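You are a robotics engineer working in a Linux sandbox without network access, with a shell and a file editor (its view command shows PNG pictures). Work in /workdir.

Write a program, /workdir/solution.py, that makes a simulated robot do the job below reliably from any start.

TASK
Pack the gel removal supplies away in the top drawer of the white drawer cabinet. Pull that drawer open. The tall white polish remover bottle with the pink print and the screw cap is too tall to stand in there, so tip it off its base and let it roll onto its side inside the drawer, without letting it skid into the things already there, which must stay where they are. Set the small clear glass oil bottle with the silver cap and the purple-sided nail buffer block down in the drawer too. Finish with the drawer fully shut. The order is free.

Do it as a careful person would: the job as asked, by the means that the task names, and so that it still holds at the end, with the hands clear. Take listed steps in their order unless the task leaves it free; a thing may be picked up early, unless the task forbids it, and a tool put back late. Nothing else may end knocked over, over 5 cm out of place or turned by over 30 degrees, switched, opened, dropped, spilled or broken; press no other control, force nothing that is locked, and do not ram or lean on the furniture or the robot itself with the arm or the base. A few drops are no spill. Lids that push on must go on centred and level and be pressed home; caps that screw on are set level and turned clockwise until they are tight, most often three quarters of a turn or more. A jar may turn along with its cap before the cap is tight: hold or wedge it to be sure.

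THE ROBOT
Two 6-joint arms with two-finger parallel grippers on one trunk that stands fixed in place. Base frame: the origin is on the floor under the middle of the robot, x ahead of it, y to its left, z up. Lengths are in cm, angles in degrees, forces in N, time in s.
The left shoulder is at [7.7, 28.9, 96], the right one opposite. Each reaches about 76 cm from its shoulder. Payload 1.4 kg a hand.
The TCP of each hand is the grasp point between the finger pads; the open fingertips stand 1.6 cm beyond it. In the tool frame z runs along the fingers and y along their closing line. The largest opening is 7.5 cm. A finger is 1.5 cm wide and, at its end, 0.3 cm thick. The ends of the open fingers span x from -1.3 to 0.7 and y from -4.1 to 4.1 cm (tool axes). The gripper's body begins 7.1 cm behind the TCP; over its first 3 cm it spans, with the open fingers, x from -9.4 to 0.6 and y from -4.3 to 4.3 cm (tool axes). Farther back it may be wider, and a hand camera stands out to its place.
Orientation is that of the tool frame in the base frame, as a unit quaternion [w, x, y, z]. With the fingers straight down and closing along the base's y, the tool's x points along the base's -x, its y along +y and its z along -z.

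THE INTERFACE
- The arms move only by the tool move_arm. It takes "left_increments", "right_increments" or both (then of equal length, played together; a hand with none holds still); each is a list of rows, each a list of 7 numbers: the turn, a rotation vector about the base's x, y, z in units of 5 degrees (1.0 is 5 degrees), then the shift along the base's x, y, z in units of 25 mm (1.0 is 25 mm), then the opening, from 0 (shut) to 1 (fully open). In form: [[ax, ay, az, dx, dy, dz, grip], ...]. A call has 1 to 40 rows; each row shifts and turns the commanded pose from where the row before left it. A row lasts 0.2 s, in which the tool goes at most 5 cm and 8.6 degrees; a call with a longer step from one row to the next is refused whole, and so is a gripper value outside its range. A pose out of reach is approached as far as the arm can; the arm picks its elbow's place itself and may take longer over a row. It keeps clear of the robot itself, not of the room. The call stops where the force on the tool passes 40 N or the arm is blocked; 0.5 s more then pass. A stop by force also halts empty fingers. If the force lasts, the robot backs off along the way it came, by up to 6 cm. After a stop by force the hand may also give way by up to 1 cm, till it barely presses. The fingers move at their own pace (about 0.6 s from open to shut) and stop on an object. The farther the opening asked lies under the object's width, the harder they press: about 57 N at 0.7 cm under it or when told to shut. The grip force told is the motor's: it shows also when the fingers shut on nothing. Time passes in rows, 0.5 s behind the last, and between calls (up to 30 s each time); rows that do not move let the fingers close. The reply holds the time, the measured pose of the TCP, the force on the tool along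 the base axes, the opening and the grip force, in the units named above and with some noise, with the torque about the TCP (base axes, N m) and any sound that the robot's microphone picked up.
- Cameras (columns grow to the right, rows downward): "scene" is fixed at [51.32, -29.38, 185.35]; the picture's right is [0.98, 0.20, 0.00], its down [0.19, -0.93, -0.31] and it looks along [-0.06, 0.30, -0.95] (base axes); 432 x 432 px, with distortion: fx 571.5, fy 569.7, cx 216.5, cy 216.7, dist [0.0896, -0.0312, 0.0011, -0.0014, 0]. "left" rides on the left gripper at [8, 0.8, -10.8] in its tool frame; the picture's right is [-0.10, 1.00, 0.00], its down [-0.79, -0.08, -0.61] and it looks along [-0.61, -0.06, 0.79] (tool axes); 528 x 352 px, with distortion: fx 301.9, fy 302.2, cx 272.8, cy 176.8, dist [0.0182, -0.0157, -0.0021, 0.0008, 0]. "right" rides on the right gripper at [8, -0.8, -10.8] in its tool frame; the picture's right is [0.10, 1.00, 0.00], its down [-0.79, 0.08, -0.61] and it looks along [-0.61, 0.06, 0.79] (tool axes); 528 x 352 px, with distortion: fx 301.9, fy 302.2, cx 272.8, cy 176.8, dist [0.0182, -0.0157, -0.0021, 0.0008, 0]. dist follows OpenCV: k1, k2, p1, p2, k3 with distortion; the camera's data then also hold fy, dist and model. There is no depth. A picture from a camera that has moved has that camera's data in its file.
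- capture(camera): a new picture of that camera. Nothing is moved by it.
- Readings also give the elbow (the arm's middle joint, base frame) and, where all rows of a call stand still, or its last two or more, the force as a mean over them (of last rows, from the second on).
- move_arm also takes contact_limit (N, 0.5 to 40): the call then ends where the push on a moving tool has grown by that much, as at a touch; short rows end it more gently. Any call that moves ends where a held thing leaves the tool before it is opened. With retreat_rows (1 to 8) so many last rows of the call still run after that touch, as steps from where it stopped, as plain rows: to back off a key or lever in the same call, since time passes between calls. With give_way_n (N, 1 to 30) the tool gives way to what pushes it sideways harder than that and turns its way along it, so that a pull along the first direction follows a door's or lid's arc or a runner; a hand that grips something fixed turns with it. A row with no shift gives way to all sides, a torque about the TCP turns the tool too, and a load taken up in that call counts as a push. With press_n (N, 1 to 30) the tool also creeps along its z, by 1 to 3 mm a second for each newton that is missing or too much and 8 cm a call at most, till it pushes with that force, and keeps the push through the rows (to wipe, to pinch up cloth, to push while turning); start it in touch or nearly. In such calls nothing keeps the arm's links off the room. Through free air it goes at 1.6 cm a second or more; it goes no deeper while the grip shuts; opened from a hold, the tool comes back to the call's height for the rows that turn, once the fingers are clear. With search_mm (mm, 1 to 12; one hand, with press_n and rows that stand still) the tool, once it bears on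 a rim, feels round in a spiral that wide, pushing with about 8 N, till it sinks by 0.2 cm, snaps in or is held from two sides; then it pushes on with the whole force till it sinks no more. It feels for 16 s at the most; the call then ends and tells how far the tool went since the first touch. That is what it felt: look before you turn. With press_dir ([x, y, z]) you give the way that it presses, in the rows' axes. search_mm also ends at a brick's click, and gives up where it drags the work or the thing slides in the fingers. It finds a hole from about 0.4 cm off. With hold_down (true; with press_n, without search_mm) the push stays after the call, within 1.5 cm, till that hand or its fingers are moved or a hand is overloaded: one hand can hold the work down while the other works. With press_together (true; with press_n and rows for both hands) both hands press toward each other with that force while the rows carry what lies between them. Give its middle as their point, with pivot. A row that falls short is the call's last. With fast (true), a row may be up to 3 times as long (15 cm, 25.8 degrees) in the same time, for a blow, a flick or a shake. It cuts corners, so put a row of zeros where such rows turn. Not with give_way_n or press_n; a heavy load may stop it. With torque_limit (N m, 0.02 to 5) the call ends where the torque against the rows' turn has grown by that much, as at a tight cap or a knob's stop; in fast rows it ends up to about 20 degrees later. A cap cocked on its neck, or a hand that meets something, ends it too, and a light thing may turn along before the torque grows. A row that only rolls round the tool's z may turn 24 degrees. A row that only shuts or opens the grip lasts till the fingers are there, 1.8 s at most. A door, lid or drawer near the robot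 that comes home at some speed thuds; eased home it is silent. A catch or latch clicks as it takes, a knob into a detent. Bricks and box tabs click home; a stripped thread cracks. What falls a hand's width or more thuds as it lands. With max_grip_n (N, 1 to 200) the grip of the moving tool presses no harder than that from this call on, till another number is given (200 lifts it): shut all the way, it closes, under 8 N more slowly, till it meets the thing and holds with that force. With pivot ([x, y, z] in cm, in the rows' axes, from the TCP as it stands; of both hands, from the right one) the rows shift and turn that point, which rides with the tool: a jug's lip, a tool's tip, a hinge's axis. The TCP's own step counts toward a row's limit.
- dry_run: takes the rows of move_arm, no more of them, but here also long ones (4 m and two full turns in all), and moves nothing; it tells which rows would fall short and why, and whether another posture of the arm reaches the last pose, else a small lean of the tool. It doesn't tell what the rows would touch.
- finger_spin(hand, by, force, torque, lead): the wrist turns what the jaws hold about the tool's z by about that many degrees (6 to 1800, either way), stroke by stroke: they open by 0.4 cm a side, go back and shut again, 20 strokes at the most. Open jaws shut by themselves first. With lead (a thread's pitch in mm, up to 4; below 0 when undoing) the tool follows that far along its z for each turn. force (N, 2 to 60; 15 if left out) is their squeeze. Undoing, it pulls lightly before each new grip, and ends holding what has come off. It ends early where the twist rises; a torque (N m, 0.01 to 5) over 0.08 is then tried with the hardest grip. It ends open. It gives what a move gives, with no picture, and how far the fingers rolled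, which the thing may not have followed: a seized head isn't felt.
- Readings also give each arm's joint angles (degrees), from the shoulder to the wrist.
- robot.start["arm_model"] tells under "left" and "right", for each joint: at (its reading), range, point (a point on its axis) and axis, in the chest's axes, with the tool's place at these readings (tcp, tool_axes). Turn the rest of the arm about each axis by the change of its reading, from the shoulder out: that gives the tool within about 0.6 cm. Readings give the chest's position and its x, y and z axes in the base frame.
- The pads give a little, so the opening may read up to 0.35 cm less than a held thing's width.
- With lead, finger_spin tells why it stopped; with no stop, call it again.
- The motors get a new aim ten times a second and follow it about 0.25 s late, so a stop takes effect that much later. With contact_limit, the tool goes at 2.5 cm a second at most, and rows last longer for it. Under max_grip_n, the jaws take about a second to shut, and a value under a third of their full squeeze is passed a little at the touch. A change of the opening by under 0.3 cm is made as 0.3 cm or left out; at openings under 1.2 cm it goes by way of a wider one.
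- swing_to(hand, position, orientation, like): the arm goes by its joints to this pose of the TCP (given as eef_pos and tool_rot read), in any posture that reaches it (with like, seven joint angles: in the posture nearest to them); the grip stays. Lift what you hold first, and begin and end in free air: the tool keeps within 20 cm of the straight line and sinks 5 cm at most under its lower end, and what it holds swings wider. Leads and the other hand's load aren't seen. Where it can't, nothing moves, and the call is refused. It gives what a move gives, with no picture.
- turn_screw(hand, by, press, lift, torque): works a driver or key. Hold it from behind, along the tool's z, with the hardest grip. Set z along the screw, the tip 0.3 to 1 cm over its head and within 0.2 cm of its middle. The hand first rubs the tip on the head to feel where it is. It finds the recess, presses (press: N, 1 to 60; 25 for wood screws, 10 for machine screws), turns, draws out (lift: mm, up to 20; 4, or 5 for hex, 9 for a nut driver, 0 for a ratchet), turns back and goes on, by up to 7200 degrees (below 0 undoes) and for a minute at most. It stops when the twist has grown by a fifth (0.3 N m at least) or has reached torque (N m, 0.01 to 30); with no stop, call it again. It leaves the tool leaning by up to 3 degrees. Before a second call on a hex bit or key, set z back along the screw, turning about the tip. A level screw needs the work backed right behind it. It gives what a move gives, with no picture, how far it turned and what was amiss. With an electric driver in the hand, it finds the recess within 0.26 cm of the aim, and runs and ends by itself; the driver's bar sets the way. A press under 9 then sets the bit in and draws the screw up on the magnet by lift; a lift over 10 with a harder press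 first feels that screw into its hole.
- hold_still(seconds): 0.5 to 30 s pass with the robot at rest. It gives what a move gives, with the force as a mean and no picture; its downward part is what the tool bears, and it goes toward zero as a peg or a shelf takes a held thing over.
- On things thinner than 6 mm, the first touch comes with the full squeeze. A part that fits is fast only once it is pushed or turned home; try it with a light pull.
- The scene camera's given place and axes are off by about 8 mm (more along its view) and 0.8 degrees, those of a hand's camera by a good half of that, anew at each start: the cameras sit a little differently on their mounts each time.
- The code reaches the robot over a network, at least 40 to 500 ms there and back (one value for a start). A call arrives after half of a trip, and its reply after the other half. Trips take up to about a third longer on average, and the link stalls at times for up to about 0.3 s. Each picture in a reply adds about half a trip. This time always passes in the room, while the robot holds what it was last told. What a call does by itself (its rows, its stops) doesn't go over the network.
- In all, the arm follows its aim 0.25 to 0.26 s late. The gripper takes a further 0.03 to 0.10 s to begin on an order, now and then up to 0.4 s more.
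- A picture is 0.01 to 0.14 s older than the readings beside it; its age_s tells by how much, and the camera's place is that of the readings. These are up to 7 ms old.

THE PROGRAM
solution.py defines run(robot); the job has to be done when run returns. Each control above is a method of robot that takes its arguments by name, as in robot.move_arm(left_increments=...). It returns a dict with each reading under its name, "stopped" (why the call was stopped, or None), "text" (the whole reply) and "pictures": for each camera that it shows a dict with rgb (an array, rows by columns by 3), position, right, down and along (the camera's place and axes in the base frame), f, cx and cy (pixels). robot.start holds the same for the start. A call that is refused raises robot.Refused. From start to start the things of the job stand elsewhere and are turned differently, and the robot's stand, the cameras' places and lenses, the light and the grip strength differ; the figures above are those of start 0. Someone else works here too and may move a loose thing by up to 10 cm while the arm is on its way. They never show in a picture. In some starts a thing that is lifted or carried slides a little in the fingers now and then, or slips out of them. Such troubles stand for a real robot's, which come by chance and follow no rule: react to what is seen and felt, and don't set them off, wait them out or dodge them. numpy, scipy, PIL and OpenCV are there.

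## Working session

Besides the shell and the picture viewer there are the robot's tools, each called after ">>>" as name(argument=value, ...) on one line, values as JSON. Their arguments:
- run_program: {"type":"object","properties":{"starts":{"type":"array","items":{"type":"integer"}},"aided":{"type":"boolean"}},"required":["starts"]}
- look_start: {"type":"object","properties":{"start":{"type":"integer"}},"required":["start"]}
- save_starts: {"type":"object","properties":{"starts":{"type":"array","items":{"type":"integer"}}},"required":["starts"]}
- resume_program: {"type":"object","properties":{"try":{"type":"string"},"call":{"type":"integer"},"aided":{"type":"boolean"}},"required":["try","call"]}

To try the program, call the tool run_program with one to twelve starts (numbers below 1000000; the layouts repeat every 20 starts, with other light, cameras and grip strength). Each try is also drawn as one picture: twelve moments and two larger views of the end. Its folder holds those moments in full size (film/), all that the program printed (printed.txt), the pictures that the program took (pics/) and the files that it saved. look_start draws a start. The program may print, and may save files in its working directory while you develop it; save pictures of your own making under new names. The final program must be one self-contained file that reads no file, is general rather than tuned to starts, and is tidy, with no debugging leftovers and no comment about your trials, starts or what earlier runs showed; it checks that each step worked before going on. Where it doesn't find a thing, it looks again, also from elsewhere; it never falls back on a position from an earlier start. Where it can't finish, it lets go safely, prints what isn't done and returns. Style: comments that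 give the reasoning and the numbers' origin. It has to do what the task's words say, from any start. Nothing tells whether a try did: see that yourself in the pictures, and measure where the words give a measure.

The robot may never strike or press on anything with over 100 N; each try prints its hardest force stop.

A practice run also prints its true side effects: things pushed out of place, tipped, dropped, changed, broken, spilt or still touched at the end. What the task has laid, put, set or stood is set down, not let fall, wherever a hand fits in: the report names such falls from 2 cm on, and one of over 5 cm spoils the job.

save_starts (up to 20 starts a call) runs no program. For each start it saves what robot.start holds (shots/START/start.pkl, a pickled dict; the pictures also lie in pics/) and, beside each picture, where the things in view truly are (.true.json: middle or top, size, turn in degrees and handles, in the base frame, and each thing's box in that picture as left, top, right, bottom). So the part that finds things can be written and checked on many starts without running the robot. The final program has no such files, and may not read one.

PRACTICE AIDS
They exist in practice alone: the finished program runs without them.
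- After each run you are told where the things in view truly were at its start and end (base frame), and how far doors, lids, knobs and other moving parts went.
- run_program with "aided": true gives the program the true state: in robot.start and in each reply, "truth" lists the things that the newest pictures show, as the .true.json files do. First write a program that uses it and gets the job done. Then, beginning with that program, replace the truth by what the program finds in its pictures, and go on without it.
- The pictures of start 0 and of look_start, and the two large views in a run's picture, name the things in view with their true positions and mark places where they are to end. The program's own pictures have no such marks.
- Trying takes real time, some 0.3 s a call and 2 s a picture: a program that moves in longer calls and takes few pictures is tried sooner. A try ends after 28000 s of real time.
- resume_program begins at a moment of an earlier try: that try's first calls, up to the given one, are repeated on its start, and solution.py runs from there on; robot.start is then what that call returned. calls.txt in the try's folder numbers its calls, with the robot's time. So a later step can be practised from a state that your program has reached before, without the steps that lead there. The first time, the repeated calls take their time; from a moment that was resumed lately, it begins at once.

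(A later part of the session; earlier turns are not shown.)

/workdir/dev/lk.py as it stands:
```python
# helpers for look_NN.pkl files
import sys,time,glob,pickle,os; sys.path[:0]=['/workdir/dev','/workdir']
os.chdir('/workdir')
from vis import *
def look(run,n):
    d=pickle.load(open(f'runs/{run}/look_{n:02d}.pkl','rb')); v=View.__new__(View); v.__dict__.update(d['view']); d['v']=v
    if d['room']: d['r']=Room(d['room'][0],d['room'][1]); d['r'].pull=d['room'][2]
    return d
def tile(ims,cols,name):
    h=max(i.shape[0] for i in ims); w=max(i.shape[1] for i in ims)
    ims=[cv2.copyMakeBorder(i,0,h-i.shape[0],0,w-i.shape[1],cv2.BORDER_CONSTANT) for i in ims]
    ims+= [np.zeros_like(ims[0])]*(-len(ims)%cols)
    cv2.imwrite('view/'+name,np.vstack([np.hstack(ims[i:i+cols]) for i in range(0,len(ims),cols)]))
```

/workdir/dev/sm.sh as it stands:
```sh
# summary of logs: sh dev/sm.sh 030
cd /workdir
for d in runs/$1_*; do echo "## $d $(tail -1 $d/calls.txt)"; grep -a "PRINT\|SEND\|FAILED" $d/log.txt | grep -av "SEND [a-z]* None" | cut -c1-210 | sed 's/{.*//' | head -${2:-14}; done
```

```bash
cd /workdir; time OMP_NUM_THREADS=1 OPENBLAS_NUM_THREADS=1 timeout 570 python dev/pt3.py "range(20)" "(1,2)" 2>&1 | sed 's/pull //; s/ | push.*//' | cut -c1-170
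```

```text
0/1 r 36.5 c0.5 t35 | pol l c0.5 | tip r c0.1 | nai l>desk c2.9 | nai r c0.4 | oil l>desk c2.9 | oil r c0.7
0/2 r 36.5 c0.5 t35 | pol l c0.6 | tip r c0.1 | nai r c3.0 | oil l>desk c3.7 | oil r c1.5
1/1 r 36.5 c0.5 t35 | pol l c0.6 | tip r c0.1 | nai l>desk c2.5 | nai r c0.1 | oil l>desk c2.6 | oil r c0.4
1/2 r 36.5 c0.4 t35 | pol l c1.2 | tip r c0.1 | nai l>desk c2.9 | nai r c0.4 | oil l>desk c2.8 | oil r c0.6
2/1 r 36.5 c0.5 t35 | pol l c0.4 | tip l c0.1 | nai r c2.8 | oil l c2.5
2/2 r 36.5 c0.4 t35 | pol l c0.5 | tip l c0.1 | nai r c3.2 | oil l>desk c3.6 | oil r c1.4
3/1 r 32.5 c1.9 t35 | pol l c2.2 | tip l c0.0 | oil l c2.3 | nai l>desk c4.9 | nai r c2.5
3/2 r 31.5 c2.2 t35 | pol l c2.7 | tip l c0.0 | oil l c1.9 | nai l>desk c4.9 | nai r c2.5
4/1 r 36.5 c0.5 t35 | pol l c0.4 | tip l c0.1 | nai l>desk c3.4 | nai r c1.0 | oil l>desk c3.3 | oil r c1.0
4/2 r 36.5 c0.8 t40 | pol l c0.4 | tip l c0.1 | nai l>desk c3.7 | nai r c1.0 | oil l c3.1
5/1 r 36.5 c1.0 t45 | pol l c0.2 | tip l c0.1 | oil l c2.2 | nai l>desk c5.6 | nai r c3.2
5/2 r 36.5 c1.0 t45 | pol l c0.2 | tip l c0.1 | oil l c2.6 | nai l>desk c6.5 | nai r c4.1
6/1 r 36.5 c0.5 t35 | pol l c0.4 | tip l c0.1 | nai l>desk c3.2 | nai r c1.0 | oil l>desk c3.3 | oil r c1.0
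6/2 r 36.5 c0.8 t40 | pol l c0.4 | tip l c0.1 | nai l>desk c3.4 | nai r c1.0 | oil l>desk c3.9 | oil r c1.6
7/1 r 36.5 c0.8 t40 | pol l c0.3 | tip l c0.1 | nai l>desk c4.0 | nai r c1.5 | oil l c3.9
7/2 r 36.5 c1.0 t45 | pol l c0.3 | tip l c0.1 | oil l c2.2 | nai l>desk c6.5 | nai r c4.1
8/1 r 36.5 c0.8 t45 | pol l c0.5 | tip r c0.1 | oil l>desk c4.5 | oil r c2.2 | nai l>desk c4.6 | nai r c2.2
8/2 r 36.5 c0.5 t35 | pol l c0.4 | tip l c0.1 | oil l>desk c3.0 | oil r c0.8 | nai l>desk c5.6 | nai r c3.2
9/1 r 36.5 c1.1 t45 | pol l c0.3 | tip l c0.1 | nai l c3.7 | oil l c6.0
9/2 r 36.5 c1.0 t45 | pol l c0.3 | tip l c0.1 | nai l>desk c3.9 | nai r c1.5 | oil l c3.9
10/1 r 36.5 c0.5 t35 | pol r c0.6 | tip r c0.1 | nai l>desk c2.9 | nai r c0.4 | oil l>desk c3.0 | oil r c0.7
10/2 r 36.5 c0.5 t35 | pol l c0.6 | tip r c0.1 | nai l>desk c2.6 | nai r c0.4 | oil l>desk c2.7 | oil r c0.4
11/1 r 36.5 c0.2 t35 | pol l>desk c2.7 | pol r c0.3 | tip r c0.1 | nai l>desk c2.7 | nai r c0.2 | oil l>desk c3.2 | oil r c0.9
11/2 r 36.5 c0.3 t35 | pol l>desk c2.7 | pol r c0.3 | tip r c0.1 | nai l>desk c2.5 | nai r c0.2 | oil l>desk c3.2 | oil r c0.9
12/1 r 36.5 c0.5 t35 | pol l c0.5 | tip r c0.1 | nai l>desk c2.9 | nai r c0.4 | oil l>desk c2.9 | oil r c0.7
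12/2 r 36.5 c0.5 t35 | pol l c0.6 | tip r c0.1 | nai l>desk c2.6 | nai r c0.4 | oil l>desk c3.0 | oil r c0.7
13/1 r 36.5 c1.3 t50 | pol l c0.4 | tip l c0.1 | nai l>desk c4.6 | nai r c2.1 | oil l c4.5
13/2 r 36.5 c0.8 t40 | pol l c0.3 | tip l c0.1 | nai l>desk c3.9 | nai r c1.5 | oil l c5.2
14/1 r 36.5 c0.8 t40 | pol l c0.3 | tip r c0.1 | oil l c0.8 | nai l>desk c4.9 | nai r c2.5
14/2 r 36.5 c1.3 t50 | pol l c0.3 | tip r c0.1 | nai l c3.8 | oil l c6.0
15/1 l 36.5 c0.0 t35 | pol l>desk c6.5 lean90 | pol l c1.5 | tip l c0.1 | nai l c0.4 | oil l c0.4
15/2 l 36.5 c0.0 t35 | pol l>desk c6.3 lean90 | pol l c1.5 | tip l c0.1 | nai l c0.4 | oil l c0.9
16/1 r 36.5 c0.8 t40 | pol l c0.3 | tip l c0.1 | nai l>desk c3.9 | nai r c1.5 | oil l c4.6
16/2 r 36.5 c1.3 t50 | pol l c0.2 | tip r c0.1 | nai l c4.8 | oil l c4.5
17/1 r 36.5 c0.5 t35 | pol l c0.5 | tip r c0.1 | nai l>desk c3.0 | nai r c0.4 | oil l>desk c3.0 | oil r c0.7
17/2 r 36.5 c0.5 t35 | pol l c0.6 | tip r c0.1 | nai l>desk c2.7 | nai r c0.4 | oil l>desk c2.6 | oil r c0.4
18/1 r 36.5 c0.5 t35 | pol l c0.6 | tip r c0.1 | nai l>desk c2.9 | nai r c0.4 | oil l>desk c2.9 | oil r c0.7
18/2 r 36.5 c0.5 t35 | pol l c0.6 | tip r c0.1 | nai l>desk c2.9 | nai r c0.4 | oil l>desk c2.9 | oil r c0.7
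19/1 r 36.5 c0.5 t35 | pol l c0.5 | tip r c0.1 | nai r c1.0 | oil l>desk c3.1 | oil r c0.9
19/2 r 36.5 c0.5 t35 | pol l c0.5 | tip r c0.1 | nai r c1.5 | oil l>desk c2.6 | oil r c0.4
real	8m37.373s
user	16m44.281s
sys	0m3.370s
```

>>> run_program(starts=[78,83,57,77,79,87,89,93,94,103,98,97], aided=true)

```text
start 78: the program ran to its end; ended at 402 s after 148 calls; force stops 0; side effects: none; picture: runs/038_start78/film.png
truly, at the start (base frame, cm): top drawer middle [83.5, -18.0, 58.9], slid to 0.0 (shut 0.0, open 41.5); polish remover bottle middle [59.5, 38.7, 82.6], turned 180.0 degrees; cuticle oil bottle middle [48.0, 41.3, 78.6], turned -90.0 degrees; nail buffer middle [50.7, 29.2, 76.6], turned 106.0 degrees; oil brush cap middle [48.0, 41.3, 80.2], turned -90.0 degrees; lid middle [59.5, 38.7, 88.7], turned 180.0 degrees
truly, at the end (base frame, cm): top drawer middle [83.4, -18.0, 58.9], slid to 0.09 (shut 0.0, open 41.5); cuticle oil bottle middle [92.7, -25.1, 59.1], turned 180.0 degrees; lint-free wipe middle [68.5, 34.8, 76.1], its own corners [[64.7, 37.4, 76.1], [66.2, 31.5, 76.1], [72.2, 32.1, 76.1], [70.8, 38.0, 76.1]], 100% lying open; lint-free wipe middle [66.9, 26.1, 76.1], its own corners [[64.2, 29.9, 76.1], [63.6, 23.9, 76.2], [69.5, 22.4, 76.1], [70.1, 28.4, 76.2]], 100% lying open; swatch stick middle [70.5, 50.3, 76.5], turned 86.0 degrees
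truly, parts that move: top drawer slides from 0 (shut) to 415 (open) mm: 0 at the start, 0 to 357 on the way, 0.9 at the end; second drawer slides from 0 (shut) to 415 (open) mm: 0 at the start, 0 to 0 on the way, 0 at the end; third drawer slides from 0 (shut) to 415 (open) mm: 0 at the start, 0 to 0 on the way, 0 at the end; sanding bit turns from 0 (shut) to 360 (open) degrees: 0 at the start, 0 to 0 on the way, 0 at the end; fourth drawer slides from 0 (shut) to 415 (open) mm: 0 at the start, 0 to 0 on the way, 0 at the end
All three things are in the drawer, and it is shut.

start 83: the program ran to its end; ended at 323 s after 126 calls; force stops 0; side effects: none; picture: runs/038_start83/film.png
truly, at the start (base frame, cm): top drawer middle [78.5, -8.0, 58.9], slid to 0.0 (shut 0.0, open 41.5); polish remover bottle middle [49.9, 44.3, 82.6], turned -180.0 degrees; cuticle oil bottle middle [43.0, 44.6, 78.6], turned -90.0 degrees; nail buffer middle [43.4, 23.7, 76.6], turned 135.0 degrees; lid middle [49.9, 44.3, 88.7], turned -180.0 degrees; oil brush cap middle [43.0, 44.6, 80.2], turned -90.0 degrees; desk towel middle [64.9, 24.1, 76.3], its own corners [[59.6, 29.6, 76.1], [59.4, 29.1, 76.3], [59.6, 29.0, 76.5], [60.0, 29.5, 76.6]], 28% lying open; lint-free wipe middle [61.9, 36.1, 76.1], its own corners [[59.2, 39.9, 76.1], [58.6, 33.9, 76.2], [64.5, 32.4, 76.1], [65.1, 38.4, 76.2]], 100% lying open; lint-free wipe middle [63.5, 44.8, 76.1], its own corners [[59.7, 47.4, 76.1], [61.1, 41.5, 76.1], [67.2, 42.2, 76.1], [65.8, 48.0, 76.1]], 100% lying open; sanding bit middle [71.3, 32.5, 77.6], turned to 0.0 degrees (shut 0.0, open 360.0)
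truly, at the end (base frame, cm): top drawer middle [78.5, -8.0, 58.9], slid to 0.0 (shut 0.0, open 41.5); cuticle oil bottle middle [84.5, -13.3, 59.1], turned 178.0 degrees; lint-free wipe middle [61.9, 36.1, 76.1], its own corners [[59.2, 39.9, 76.1], [58.6, 33.9, 76.2], [64.5, 32.4, 76.1], [65.1, 38.4, 76.2]], 100% lying open; lint-free wipe middle [63.5, 44.8, 76.1], its own corners [[59.7, 47.4, 76.1], [61.1, 41.5, 76.1], [67.2, 42.2, 76.1], [65.8, 48.0, 76.1]], 100% lying open; desk towel middle [64.9, 24.1, 76.3], its own corners [[59.6, 29.6, 76.1], [59.4, 29.1, 76.3], [59.6, 29.0, 76.5], [60.0, 29.5, 76.6]], 28% lying open; sanding bit middle [71.3, 32.5, 77.6], turned to 0.0 degrees (shut 0.0, open 360.0); swatch tray middle [68.0, 60.5, 76.4], turned -90.0 degrees
truly, parts that move: top drawer slides from 0 (shut) to 415 (open) mm: 0 at the start, 0 to 313.1 on the way, 0 at the end; sanding bit turns from 0 (shut) to 360 (open) degrees: 0 at the start, 0 to 0 on the way, 0 at the end; second drawer slides from 0 (shut) to 415 (open) mm: 0 at the start, 0 to 0 on the way, 0 at the end; third drawer slides from 0 (shut) to 415 (open) mm: 0 at the start, 0 to 0 on the way, 0 at the end; fourth drawer slides from 0 (shut) to 415 (open) mm: 0 at the start, 0 to 0 on the way, 0 at the end
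All three things are in the drawer, and it is shut.

start 57: the program ran to its end; ended at 403 s after 144 calls; force stops 0; side effects: none; picture: runs/038_start57/film.png
truly, at the start (base frame, cm): top drawer middle [83.5, -18.0, 58.9], slid to 0.0 (shut 0.0, open 41.5); polish remover bottle middle [46.6, 27.9, 82.6], turned -12.0 degrees; cuticle oil bottle middle [48.0, 33.9, 78.6], turned -90.0 degrees; nail buffer middle [54.3, 20.5, 76.6], turned -165.0 degrees; lid middle [46.6, 27.9, 88.7], turned -12.0 degrees; oil brush cap middle [48.0, 33.9, 80.2], turned -90.0 degrees
truly, at the end (base frame, cm): top drawer middle [83.5, -18.0, 58.9], slid to 0.0 (shut 0.0, open 41.5); cuticle oil bottle middle [97.0, -20.7, 59.1], turned 90.0 degrees; lint-free wipe middle [68.5, 34.8, 76.1], its own corners [[64.7, 37.4, 76.1], [66.2, 31.5, 76.1], [72.2, 32.1, 76.1], [70.8, 38.0, 76.1]], 100% lying open; lint-free wipe middle [66.9, 26.1, 76.1], its own corners [[64.2, 29.9, 76.1], [63.6, 23.9, 76.2], [69.5, 22.4, 76.1], [70.1, 28.4, 76.2]], 100% lying open
truly, parts that move: top drawer slides from 0 (shut) to 415 (open) mm: 0 at the start, 0 to 360.7 on the way, 0 at the end; second drawer slides from 0 (shut) to 415 (open) mm: 0 at the start, 0 to 0 on the way, 0 at the end; third drawer slides from 0 (shut) to 415 (open) mm: 0 at the start, 0 to 0 on the way, 0 at the end; fourth drawer slides from 0 (shut) to 415 (open) mm: 0 at the start, 0 to 0 on the way, 0 at the end; sanding bit turns from 0 (shut) to 360 (open) degrees: 0 at the start, 0 to 0 on the way, 0 at the end
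All three things are in the drawer, and it is shut.

start 77: the program ran to its end; ended at 390 s after 145 calls; force stops 0; side effects: none; picture: runs/038_start77/film.png
truly, at the start (base frame, cm): top drawer middle [83.5, -18.0, 58.9], slid to 0.0 (shut 0.0, open 41.5); polish remover bottle middle [46.6, 27.9, 82.6], turned -12.0 degrees; cuticle oil bottle middle [48.0, 33.9, 78.6], turned -90.0 degrees; nail buffer middle [54.3, 20.5, 76.6], turned -165.0 degrees; lid middle [46.6, 27.9, 88.7], turned -12.0 degrees; oil brush cap middle [48.0, 33.9, 80.2], turned -90.0 degrees
truly, at the end (base frame, cm): top drawer middle [83.5, -18.0, 58.9], slid to 0.0 (shut 0.0, open 41.5); cuticle oil bottle middle [96.7, -19.1, 59.1], turned 91.0 degrees; lint-free wipe middle [68.5, 34.8, 76.1], its own corners [[64.7, 37.4, 76.1], [66.2, 31.5, 76.1], [72.2, 32.1, 76.1], [70.8, 38.0, 76.1]], 100% lying open; lint-free wipe middle [66.9, 26.1, 76.1], its own corners [[64.2, 29.9, 76.1], [63.6, 23.9, 76.2], [69.5, 22.4, 76.1], [70.1, 28.4, 76.2]], 100% lying open; swatch stick middle [70.5, 50.3, 76.5], turned 86.0 degrees
truly, parts that move: top drawer slides from 0 (shut) to 415 (open) mm: 0 at the start, 0 to 364.1 on the way, 0 at the end; second drawer slides from 0 (shut) to 415 (open) mm: 0 at the start, 0 to 0 on the way, 0 at the end; third drawer slides from 0 (shut) to 415 (open) mm: 0 at the start, 0 to 0 on the way, 0 at the end; fourth drawer slides from 0 (shut) to 415 (open) mm: 0 at the start, 0 to 0 on the way, 0 at the end; sanding bit turns from 0 (shut) to 360 (open) degrees: 0 at the start, 0 to 0 on the way, 0 at the end
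All three things are in the drawer, and it is shut.

start 79: the program ran to its end; ended at 429 s after 149 calls; force stops 0; side effects: none; picture: runs/038_start79/film.png
truly, at the start (base frame, cm): top drawer middle [83.5, -18.0, 58.9], slid to 0.0 (shut 0.0, open 41.5); polish remover bottle middle [54.5, 21.0, 82.6], turned -110.0 degrees; cuticle oil bottle middle [44.0, 23.0, 78.6], turned -90.0 degrees; nail buffer middle [42.2, 14.7, 76.6], turned 74.0 degrees; oil brush cap middle [44.0, 23.0, 80.2], turned -90.0 degrees; lid middle [54.5, 21.0, 88.7], turned -110.0 degrees
truly, at the end (base frame, cm): top drawer middle [83.4, -18.0, 58.9], slid to 0.01 (shut 0.0, open 41.5); polish remover bottle middle [94.3, -12.0, 58.9], turned 96.0 degrees; cuticle oil bottle middle [97.1, -23.7, 59.1], turned 92.0 degrees; lint-free wipe middle [68.5, 34.8, 76.1], its own corners [[64.7, 37.4, 76.1], [66.2, 31.5, 76.1], [72.2, 32.1, 76.1], [70.8, 38.0, 76.1]], 100% lying open; lint-free wipe middle [66.9, 26.1, 76.1], its own corners [[64.2, 29.9, 76.1], [63.6, 23.9, 76.2], [69.5, 22.4, 76.1], [70.1, 28.4, 76.2]], 100% lying open; swatch stick middle [70.5, 50.3, 76.5], turned 86.0 degrees
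truly, parts that move: top drawer slides from 0 (shut) to 415 (open) mm: 0 at the start, 0 to 364.3 on the way, 0.1 at the end; second drawer slides from 0 (shut) to 415 (open) mm: 0 at the start, 0 to 0 on the way, 0 at the end; third drawer slides from 0 (shut) to 415 (open) mm: 0 at the start, 0 to 0 on the way, 0 at the end; fourth drawer slides from 0 (shut) to 415 (open) mm: 0 at the start, 0 to 0 on the way, 0 at the end; sanding bit turns from 0 (shut) to 360 (open) degrees: 0 at the start, 0 to 0 on the way, 0 at the end
nail buffer: it doesn't lie as thought
All three things are in the drawer, and it is shut.

start 87: the program ran to its end; ended at 339 s after 131 calls; force stops 0; side effects: none; picture: runs/038_start87/film.png
truly, at the start (base frame, cm): top drawer middle [83.5, -8.0, 58.9], slid to 0.0 (shut 0.0, open 41.5); polish remover bottle middle [54.1, 24.6, 82.6], turned 136.0 degrees; cuticle oil bottle middle [55.3, 33.0, 78.6], turned -90.0 degrees; nail buffer middle [41.9, 32.8, 76.6], turned 45.0 degrees; lid middle [54.1, 24.6, 88.7], turned 136.0 degrees; oil brush cap middle [55.3, 33.0, 80.2], turned -90.0 degrees
truly, at the end (base frame, cm): top drawer middle [83.5, -8.0, 58.9], slid to 0.0 (shut 0.0, open 41.5); nail buffer middle [89.7, -14.2, 57.2], turned -92.0 degrees; lint-free wipe middle [66.9, 36.1, 76.1], its own corners [[64.2, 39.9, 76.1], [63.6, 33.9, 76.2], [69.5, 32.4, 76.1], [70.1, 38.4, 76.2]], 100% lying open; lint-free wipe middle [68.5, 44.8, 76.1], its own corners [[64.7, 47.4, 76.1], [66.1, 41.5, 76.1], [72.2, 42.2, 76.1], [70.8, 48.0, 76.1]], 100% lying open
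truly, parts that move: top drawer slides from 0 (shut) to 415 (open) mm: 0 at the start, 0 to 358 on the way, 0 at the end; second drawer slides from 0 (shut) to 415 (open) mm: 0 at the start, 0 to 0 on the way, 0 at the end; third drawer slides from 0 (shut) to 415 (open) mm: 0 at the start, 0 to 0 on the way, 0 at the end; fourth drawer slides from 0 (shut) to 415 (open) mm: 0 at the start, 0 to 0 on the way, 0 at the end; sanding bit turns from 0 (shut) to 360 (open) degrees: 0 at the start, 0 to 0 on the way, 0 at the end
All three things are in the drawer, and it is shut.

start 89: the program ran to its end; ended at 337 s after 128 calls; force stops 0; side effects: none; picture: runs/038_start89/film.png
truly, at the start (base frame, cm): top drawer middle [83.5, -8.0, 58.9], slid to 0.0 (shut 0.0, open 41.5); polish remover bottle middle [38.9, 45.2, 82.6], turned -96.0 degrees; cuticle oil bottle middle [48.0, 47.5, 78.6], turned -90.0 degrees; nail buffer middle [44.0, 29.0, 76.6], turned 145.0 degrees; lid middle [38.9, 45.2, 88.7], turned -96.0 degrees; oil brush cap middle [48.0, 47.5, 80.2], turned -90.0 degrees
truly, at the end (base frame, cm): top drawer middle [83.4, -8.0, 58.9], slid to 0.04 (shut 0.0, open 41.5); cuticle oil bottle middle [85.3, -2.7, 59.1], turned -151.0 degrees; nail buffer middle [89.6, -15.7, 57.2], turned -90.0 degrees; lint-free wipe middle [66.9, 36.1, 76.1], its own corners [[64.2, 39.9, 76.1], [63.6, 33.9, 76.2], [69.5, 32.4, 76.1], [70.1, 38.4, 76.2]], 100% lying open; lint-free wipe middle [68.5, 44.8, 76.1], its own corners [[64.7, 47.4, 76.1], [66.1, 41.5, 76.1], [72.2, 42.2, 76.1], [70.8, 48.0, 76.1]], 100% lying open
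truly, parts that move: top drawer slides from 0 (shut) to 415 (open) mm: 0 at the start, 0 to 353.4 on the way, 0.4 at the end; second drawer slides from 0 (shut) to 415 (open) mm: 0 at the start, 0 to 0 on the way, 0 at the end; third drawer slides from 0 (shut) to 415 (open) mm: 0 at the start, 0 to 0 on the way, 0 at the end; fourth drawer slides from 0 (shut) to 415 (open) mm: 0 at the start, 0 to 0 on the way, 0 at the end; sanding bit turns from 0 (shut) to 360 (open) degrees: 0 at the start, 0 to 0 on the way, 0 at the end
All three things are in the drawer, and it is shut.

start 93: the program ran to its end; ended at 359 s after 131 calls; force stops 0; side effects: none; picture: runs/038_start93/film.png
truly, at the start (base frame, cm): top drawer middle [83.5, -8.0, 58.9], slid to 0.0 (shut 0.0, open 41.5); polish remover bottle middle [51.1, 23.0, 82.6], turned 132.0 degrees; cuticle oil bottle middle [51.1, 33.0, 78.6], turned -90.0 degrees; nail buffer middle [38.7, 27.4, 76.6], turned -63.0 degrees; lid middle [51.1, 23.0, 88.7], turned 132.0 degrees; oil brush cap middle [51.1, 33.0, 80.2], turned -90.0 degrees
truly, at the end (base frame, cm): top drawer middle [83.5, -8.0, 58.9], slid to 0.0 (shut 0.0, open 41.5); cuticle oil bottle middle [86.1, -8.1, 59.1], turned -133.0 degrees; nail buffer middle [92.1, -14.5, 57.2], turned 90.0 degrees; lint-free wipe middle [66.9, 36.1, 76.1], its own corners [[64.3, 39.9, 76.1], [63.6, 33.9, 76.2], [69.5, 32.4, 76.1], [70.1, 38.4, 76.2]], 100% lying open; lint-free wipe middle [68.5, 44.8, 76.1], its own corners [[64.7, 47.4, 76.1], [66.2, 41.5, 76.1], [72.2, 42.1, 76.1], [70.8, 48.0, 76.1]], 100% lying open
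truly, parts that move: top drawer slides from 0 (shut) to 415 (open) mm: 0 at the start, 0 to 359 on the way, 0 at the end; second drawer slides from 0 (shut) to 415 (open) mm: 0 at the start, 0 to 0 on the way, 0 at the end; third drawer slides from 0 (shut) to 415 (open) mm: 0 at the start, 0 to 0 on the way, 0 at the end; fourth drawer slides from 0 (shut) to 415 (open) mm: 0 at the start, 0 to 0 on the way, 0 at the end; sanding bit turns from 0 (shut) to 360 (open) degrees: 0 at the start, 0 to 0 on the way, 0 at the end
All three things are in the drawer, and it is shut.

start 94: the program ran to its end; ended at 355 s after 129 calls; force stops 0; side effects: none; picture: runs/038_start94/film.png
truly, at the start (base frame, cm): top drawer middle [83.5, -8.0, 58.9], slid to 0.0 (shut 0.0, open 41.5); polish remover bottle middle [56.4, 31.3, 82.6], turned 12.0 degrees; cuticle oil bottle middle [48.0, 45.8, 78.6], turned -90.0 degrees; nail buffer middle [40.7, 32.2, 76.6], turned 155.0 degrees; lid middle [56.4, 31.3, 88.7], turned 12.0 degrees; oil brush cap middle [48.0, 45.8, 80.2], turned -90.0 degrees; lint-free wipe middle [66.9, 36.1, 76.1], its own corners [[64.3, 39.9, 76.1], [63.6, 33.9, 76.2], [69.5, 32.4, 76.1], [70.1, 38.4, 76.2]], 100% lying open; desk towel middle [69.9, 24.1, 76.3], its own corners [[64.6, 29.6, 76.1], [64.4, 29.1, 76.3], [64.6, 29.0, 76.5], [65.0, 29.4, 76.6]], 28% lying open
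truly, at the end (base frame, cm): top drawer middle [83.4, -8.0, 58.9], slid to 0.05 (shut 0.0, open 41.5); cuticle oil bottle middle [87.7, -5.5, 59.1], turned -121.0 degrees; nail buffer middle [89.9, -14.1, 57.2], turned -89.0 degrees; lint-free wipe middle [66.9, 36.1, 76.1], its own corners [[64.3, 39.9, 76.1], [63.6, 33.9, 76.2], [69.5, 32.4, 76.1], [70.1, 38.4, 76.2]], 100% lying open; lint-free wipe middle [68.5, 44.8, 76.1], its own corners [[64.7, 47.4, 76.1], [66.2, 41.5, 76.1], [72.2, 42.1, 76.1], [70.8, 48.0, 76.1]], 100% lying open
truly, parts that move: top drawer slides from 0 (shut) to 415 (open) mm: 0 at the start, 0 to 354.6 on the way, 0.5 at the end; second drawer slides from 0 (shut) to 415 (open) mm: 0 at the start, 0 to 0 on the way, 0 at the end; third drawer slides from 0 (shut) to 415 (open) mm: 0 at the start, 0 to 0 on the way, 0 at the end; fourth drawer slides from 0 (shut) to 415 (open) mm: 0 at the start, 0 to 0 on the way, 0 at the end; sanding bit turns from 0 (shut) to 360 (open) degrees: 0 at the start, 0 to 0 on the way, 0 at the end
All three things are in the drawer, and it is shut.

start 103: the program ran to its end; ended at 425 s after 153 calls; force stops 0; side effects: none; picture: runs/038_start103/film.png
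truly, at the start (base frame, cm): top drawer middle [78.5, -8.0, 58.9], slid to 0.0 (shut 0.0, open 41.5); polish remover bottle middle [49.9, 44.3, 82.6], turned -180.0 degrees; cuticle oil bottle middle [43.0, 44.6, 78.6], turned -90.0 degrees; nail buffer middle [43.4, 23.7, 76.6], turned 134.0 degrees; oil brush cap middle [43.0, 44.6, 80.2], turned -90.0 degrees; lid middle [49.9, 44.3, 88.7], turned -180.0 degrees; desk towel middle [64.9, 24.1, 76.3], its own corners [[59.6, 29.6, 76.1], [59.4, 29.1, 76.3], [59.6, 29.0, 76.5], [60.0, 29.4, 76.6]], 28% lying open; lint-free wipe middle [61.9, 36.1, 76.1], its own corners [[59.3, 39.9, 76.1], [58.6, 33.9, 76.2], [64.5, 32.4, 76.1], [65.1, 38.4, 76.2]], 100% lying open
truly, at the end (base frame, cm): top drawer middle [78.5, -8.0, 58.9], slid to 0.0 (shut 0.0, open 41.5); polish remover bottle middle [87.6, -2.5, 58.9], turned -92.0 degrees; cuticle oil bottle middle [88.6, -16.0, 59.1], turned 47.0 degrees; lint-free wipe middle [61.9, 36.1, 76.1], its own corners [[59.3, 39.9, 76.1], [58.6, 33.9, 76.2], [64.5, 32.4, 76.1], [65.1, 38.4, 76.2]], 100% lying open; lint-free wipe middle [63.5, 44.8, 76.1], its own corners [[59.7, 47.4, 76.1], [61.2, 41.5, 76.1], [67.2, 42.1, 76.1], [65.8, 48.0, 76.1]], 100% lying open; swatch stick middle [65.5, 60.3, 76.5], turned 86.0 degrees; desk towel middle [64.9, 24.1, 76.3], its own corners [[59.6, 29.6, 76.1], [59.4, 29.1, 76.3], [59.6, 29.0, 76.5], [60.0, 29.4, 76.6]], 28% lying open; swatch tray middle [68.0, 60.5, 76.4], turned -90.0 degrees; sanding bit middle [71.3, 32.5, 77.6], turned to 0.0 degrees (shut 0.0, open 360.0); swatch stick middle [68.2, 60.5, 76.5], turned 91.0 degrees
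truly, parts that move: top drawer slides from 0 (shut) to 415 (open) mm: 0 at the start, 0 to 313.3 on the way, 0 at the end; second drawer slides from 0 (shut) to 415 (open) mm: 0 at the start, 0 to 0 on the way, 0 at the end; sanding bit turns from 0 (shut) to 360 (open) degrees: 0 at the start, 0 to 0 on the way, 0 at the end; third drawer slides from 0 (shut) to 415 (open) mm: 0 at the start, 0 to 0 on the way, 0 at the end; fourth drawer slides from 0 (shut) to 415 (open) mm: 0 at the start, 0 to 0 on the way, 0 at the end
oil bottle: it doesn't lie as thought
oil bottle: it isn't where it was
All three things are in the drawer, and it is shut.

start 98: the program ran to its end; ended at 411 s after 152 calls; force stops 0; side effects: none; picture: runs/038_start98/film.png
truly, at the start (base frame, cm): top drawer middle [83.5, -18.0, 58.9], slid to 0.0 (shut 0.0, open 41.5); polish remover bottle middle [59.5, 38.7, 82.6], turned 180.0 degrees; cuticle oil bottle middle [48.0, 41.3, 78.6], turned -90.0 degrees; nail buffer middle [50.7, 29.2, 76.6], turned 106.0 degrees; oil brush cap middle [48.0, 41.3, 80.2], turned -90.0 degrees; lid middle [59.5, 38.7, 88.7], turned 180.0 degrees; lint-free wipe middle [66.9, 26.1, 76.1], its own corners [[64.2, 29.9, 76.1], [63.6, 23.9, 76.2], [69.5, 22.4, 76.1], [70.1, 28.4, 76.2]], 100% lying open; desk towel middle [69.9, 14.1, 76.3], its own corners [[64.6, 19.6, 76.1], [64.4, 19.1, 76.3], [64.6, 19.0, 76.5], [65.0, 19.4, 76.6]], 28% lying open
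truly, at the end (base frame, cm): top drawer middle [83.5, -18.0, 58.9], slid to 0.0 (shut 0.0, open 41.5); cuticle oil bottle middle [95.4, -25.1, 59.1], turned 92.0 degrees; lint-free wipe middle [68.5, 34.8, 76.1], its own corners [[64.7, 37.4, 76.1], [66.2, 31.5, 76.1], [72.2, 32.1, 76.1], [70.8, 38.0, 76.1]], 100% lying open; lint-free wipe middle [66.9, 26.1, 76.1], its own corners [[64.2, 29.9, 76.1], [63.6, 23.9, 76.2], [69.5, 22.4, 76.1], [70.1, 28.4, 76.2]], 100% lying open; swatch stick middle [70.5, 50.3, 76.5], turned 86.0 degrees
truly, parts that move: top drawer slides from 0 (shut) to 415 (open) mm: 0 at the start, 0 to 362.7 on the way, 0 at the end; second drawer slides from 0 (shut) to 415 (open) mm: 0 at the start, 0 to 0 on the way, 0 at the end; third drawer slides from 0 (shut) to 415 (open) mm: 0 at the start, 0 to 0 on the way, 0 at the end; fourth drawer slides from 0 (shut) to 415 (open) mm: 0 at the start, 0 to 0 on the way, 0 at the end; sanding bit turns from 0 (shut) to 360 (open) degrees: 0 at the start, 0 to 0 on the way, 0 at the end
polish remover bottle: the fingers didn't close on it
All three things are in the drawer, and it is shut.

start 97: the program ran to its end; ended at 436 s after 154 calls; force stops 0; side effects: none; picture: runs/038_start97/film.png
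truly, at the start (base frame, cm): top drawer middle [83.5, -18.0, 58.9], slid to 0.0 (shut 0.0, open 41.5); polish remover bottle middle [46.6, 27.9, 82.6], turned -12.0 degrees; cuticle oil bottle middle [48.0, 33.9, 78.6], turned -90.0 degrees; nail buffer middle [54.3, 20.5, 76.6], turned -165.0 degrees; lid middle [46.6, 27.9, 88.7], turned -12.0 degrees; oil brush cap middle [48.0, 33.9, 80.2], turned -90.0 degrees
truly, at the end (base frame, cm): top drawer middle [83.4, -18.0, 58.9], slid to 0.01 (shut 0.0, open 41.5); cuticle oil bottle middle [97.2, -19.1, 59.1], turned 90.0 degrees; lint-free wipe middle [68.5, 34.8, 76.1], its own corners [[64.7, 37.4, 76.1], [66.2, 31.5, 76.1], [72.2, 32.1, 76.1], [70.8, 38.0, 76.1]], 100% lying open; lint-free wipe middle [66.9, 26.1, 76.1], its own corners [[64.2, 29.9, 76.1], [63.6, 23.9, 76.2], [69.5, 22.4, 76.1], [70.1, 28.4, 76.2]], 100% lying open
truly, parts that move: top drawer slides from 0 (shut) to 415 (open) mm: 0 at the start, 0 to 362.3 on the way, 0.1 at the end; second drawer slides from 0 (shut) to 415 (open) mm: 0 at the start, 0 to 0 on the way, 0 at the end; sanding bit turns from 0 (shut) to 360 (open) degrees: 0 at the start, 0 to 0 on the way, 0 at the end; third drawer slides from 0 (shut) to 415 (open) mm: 0 at the start, 0 to 0 on the way, 0 at the end; fourth drawer slides from 0 (shut) to 415 (open) mm: 0 at the start, 0 to 0 on the way, 0 at the end
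polish remover bottle: the fingers didn't close on it
All three things are in the drawer, and it is shut.
```

```bash
cd /workdir && python dev/chk.py 038 && sh dev/sm.sh 038
```

```text
38_start103 moved [0. 0. 0.] pol [28.6  5.5] t90 cut [29.6 -8. ] t0 nai [25.9 -4.1] t0 ang -2
038_start57 moved [0. 0. 0.] pol [29.5  6.8] t90 cut [33.  -2.7] t0 nai [25.5 -5.8] t0 ang -2
038_start77 moved [0. 0. 0.] pol [30.8  7.6] t90 cut [32.7 -1.1] t0 nai [25.3 -5.2] t0 ang 7
038_start78 moved [0. 0. 0.] pol [29.4 10.9] t90 cut [28.8 -7.1] t0 nai [23.6 -1.5] t0 ang 14
038_start79 moved [0. 0. 0.] pol [30.3  6. ] t90 cut [33.1 -5.7] t0 nai [24.8 -5.9] t0 ang 6
038_start83 moved [0. 0. 0.] pol [28.6  9. ] t90 cut [25.5 -5.3] t0 nai [23.4  1.7] t0 ang -4
038_start87 moved [0. 0. 0.] pol [31.1  9.9] t90 cut [23.5  2. ] t0 nai [25.7 -6.2] t0 ang -10
038_start89 moved [0. 0. 0.] pol [30.  -0.4] t90 cut [21.3  5.3] t0 nai [25.6 -7.7] t0 ang -8
038_start93 moved [0. 0. 0.] pol [29.3  9.7] t90 cut [22.1 -0.1] t0 nai [28.1 -6.5] t0 ang 3
038_start94 moved [0. 0. 0.] pol [31.  10.5] t90 cut [23.8  2.5] t0 nai [26.  -6.1] t0 ang 0
038_start97 moved [0. 0. 0.] pol [30.7  7.5] t90 cut [33.2 -1.1] t0 nai [25.7 -5.3] t0 ang 13
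038_start98 moved [0. 0. 0.] pol [30.3  9.5] t90 cut [31.4 -7.1] t0 nai [24.1 -2.5] t0 ang 6
## runs/038_start103 153 425.4 s move_arm
313 PRINT oil bottle: it doesn't lie as thought
316 == FAILED oil bottle cpu 2 pull 31.3 
330 PRINT oil bottle: it isn't where it was
333 == FAILED oil bottle cpu 1 pull 31.3 
425 PRINT All three things are in the drawer, and it is shut.
## runs/038_start57 144 402.7 s move_arm
403 PRINT All three things are in the drawer, and it is shut.
## runs/038_start77 145 389.6 s move_arm
390 PRINT All three things are in the drawer, and it is shut.
## runs/038_start78 148 402.2 s move_arm
402 PRINT All three things are in the drawer, and it is shut.
## runs/038_start79 149 428.8 s move_arm
172 PRINT nail buffer: it doesn't lie as thought
177 == FAILED nail buffer cpu 2 pull 36.5 
429 PRINT All three things are in the drawer, and it is shut.
## runs/038_start83 126 322.5 s move_arm
322 PRINT All three things are in the drawer, and it is shut.
## runs/038_start87 131 339.4 s move_arm
339 PRINT All three things are in the drawer, and it is shut.
## runs/038_start89 128 337.4 s move_arm
337 PRINT All three things are in the drawer, and it is shut.
## runs/038_start93 131 359.0 s move_arm
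359 PRINT All three things are in the drawer, and it is shut.
## runs/038_start94 129 354.5 s move_arm
354 PRINT All three things are in the drawer, and it is shut.
## runs/038_start97 154 435.9 s move_arm
111 PRINT polish remover bottle: the fingers didn't close on it
113 == FAILED polish remover bottle cpu 3 pull 36.1 
436 PRINT All three things are in the drawer, and it is shut.
## runs/038_start98 152 410.6 s move_arm
95 PRINT polish remover bottle: the fingers didn't close on it
98 == FAILED polish remover bottle cpu 3 pull 36.3 
411 PRINT All three things are in the drawer, and it is shut.
```

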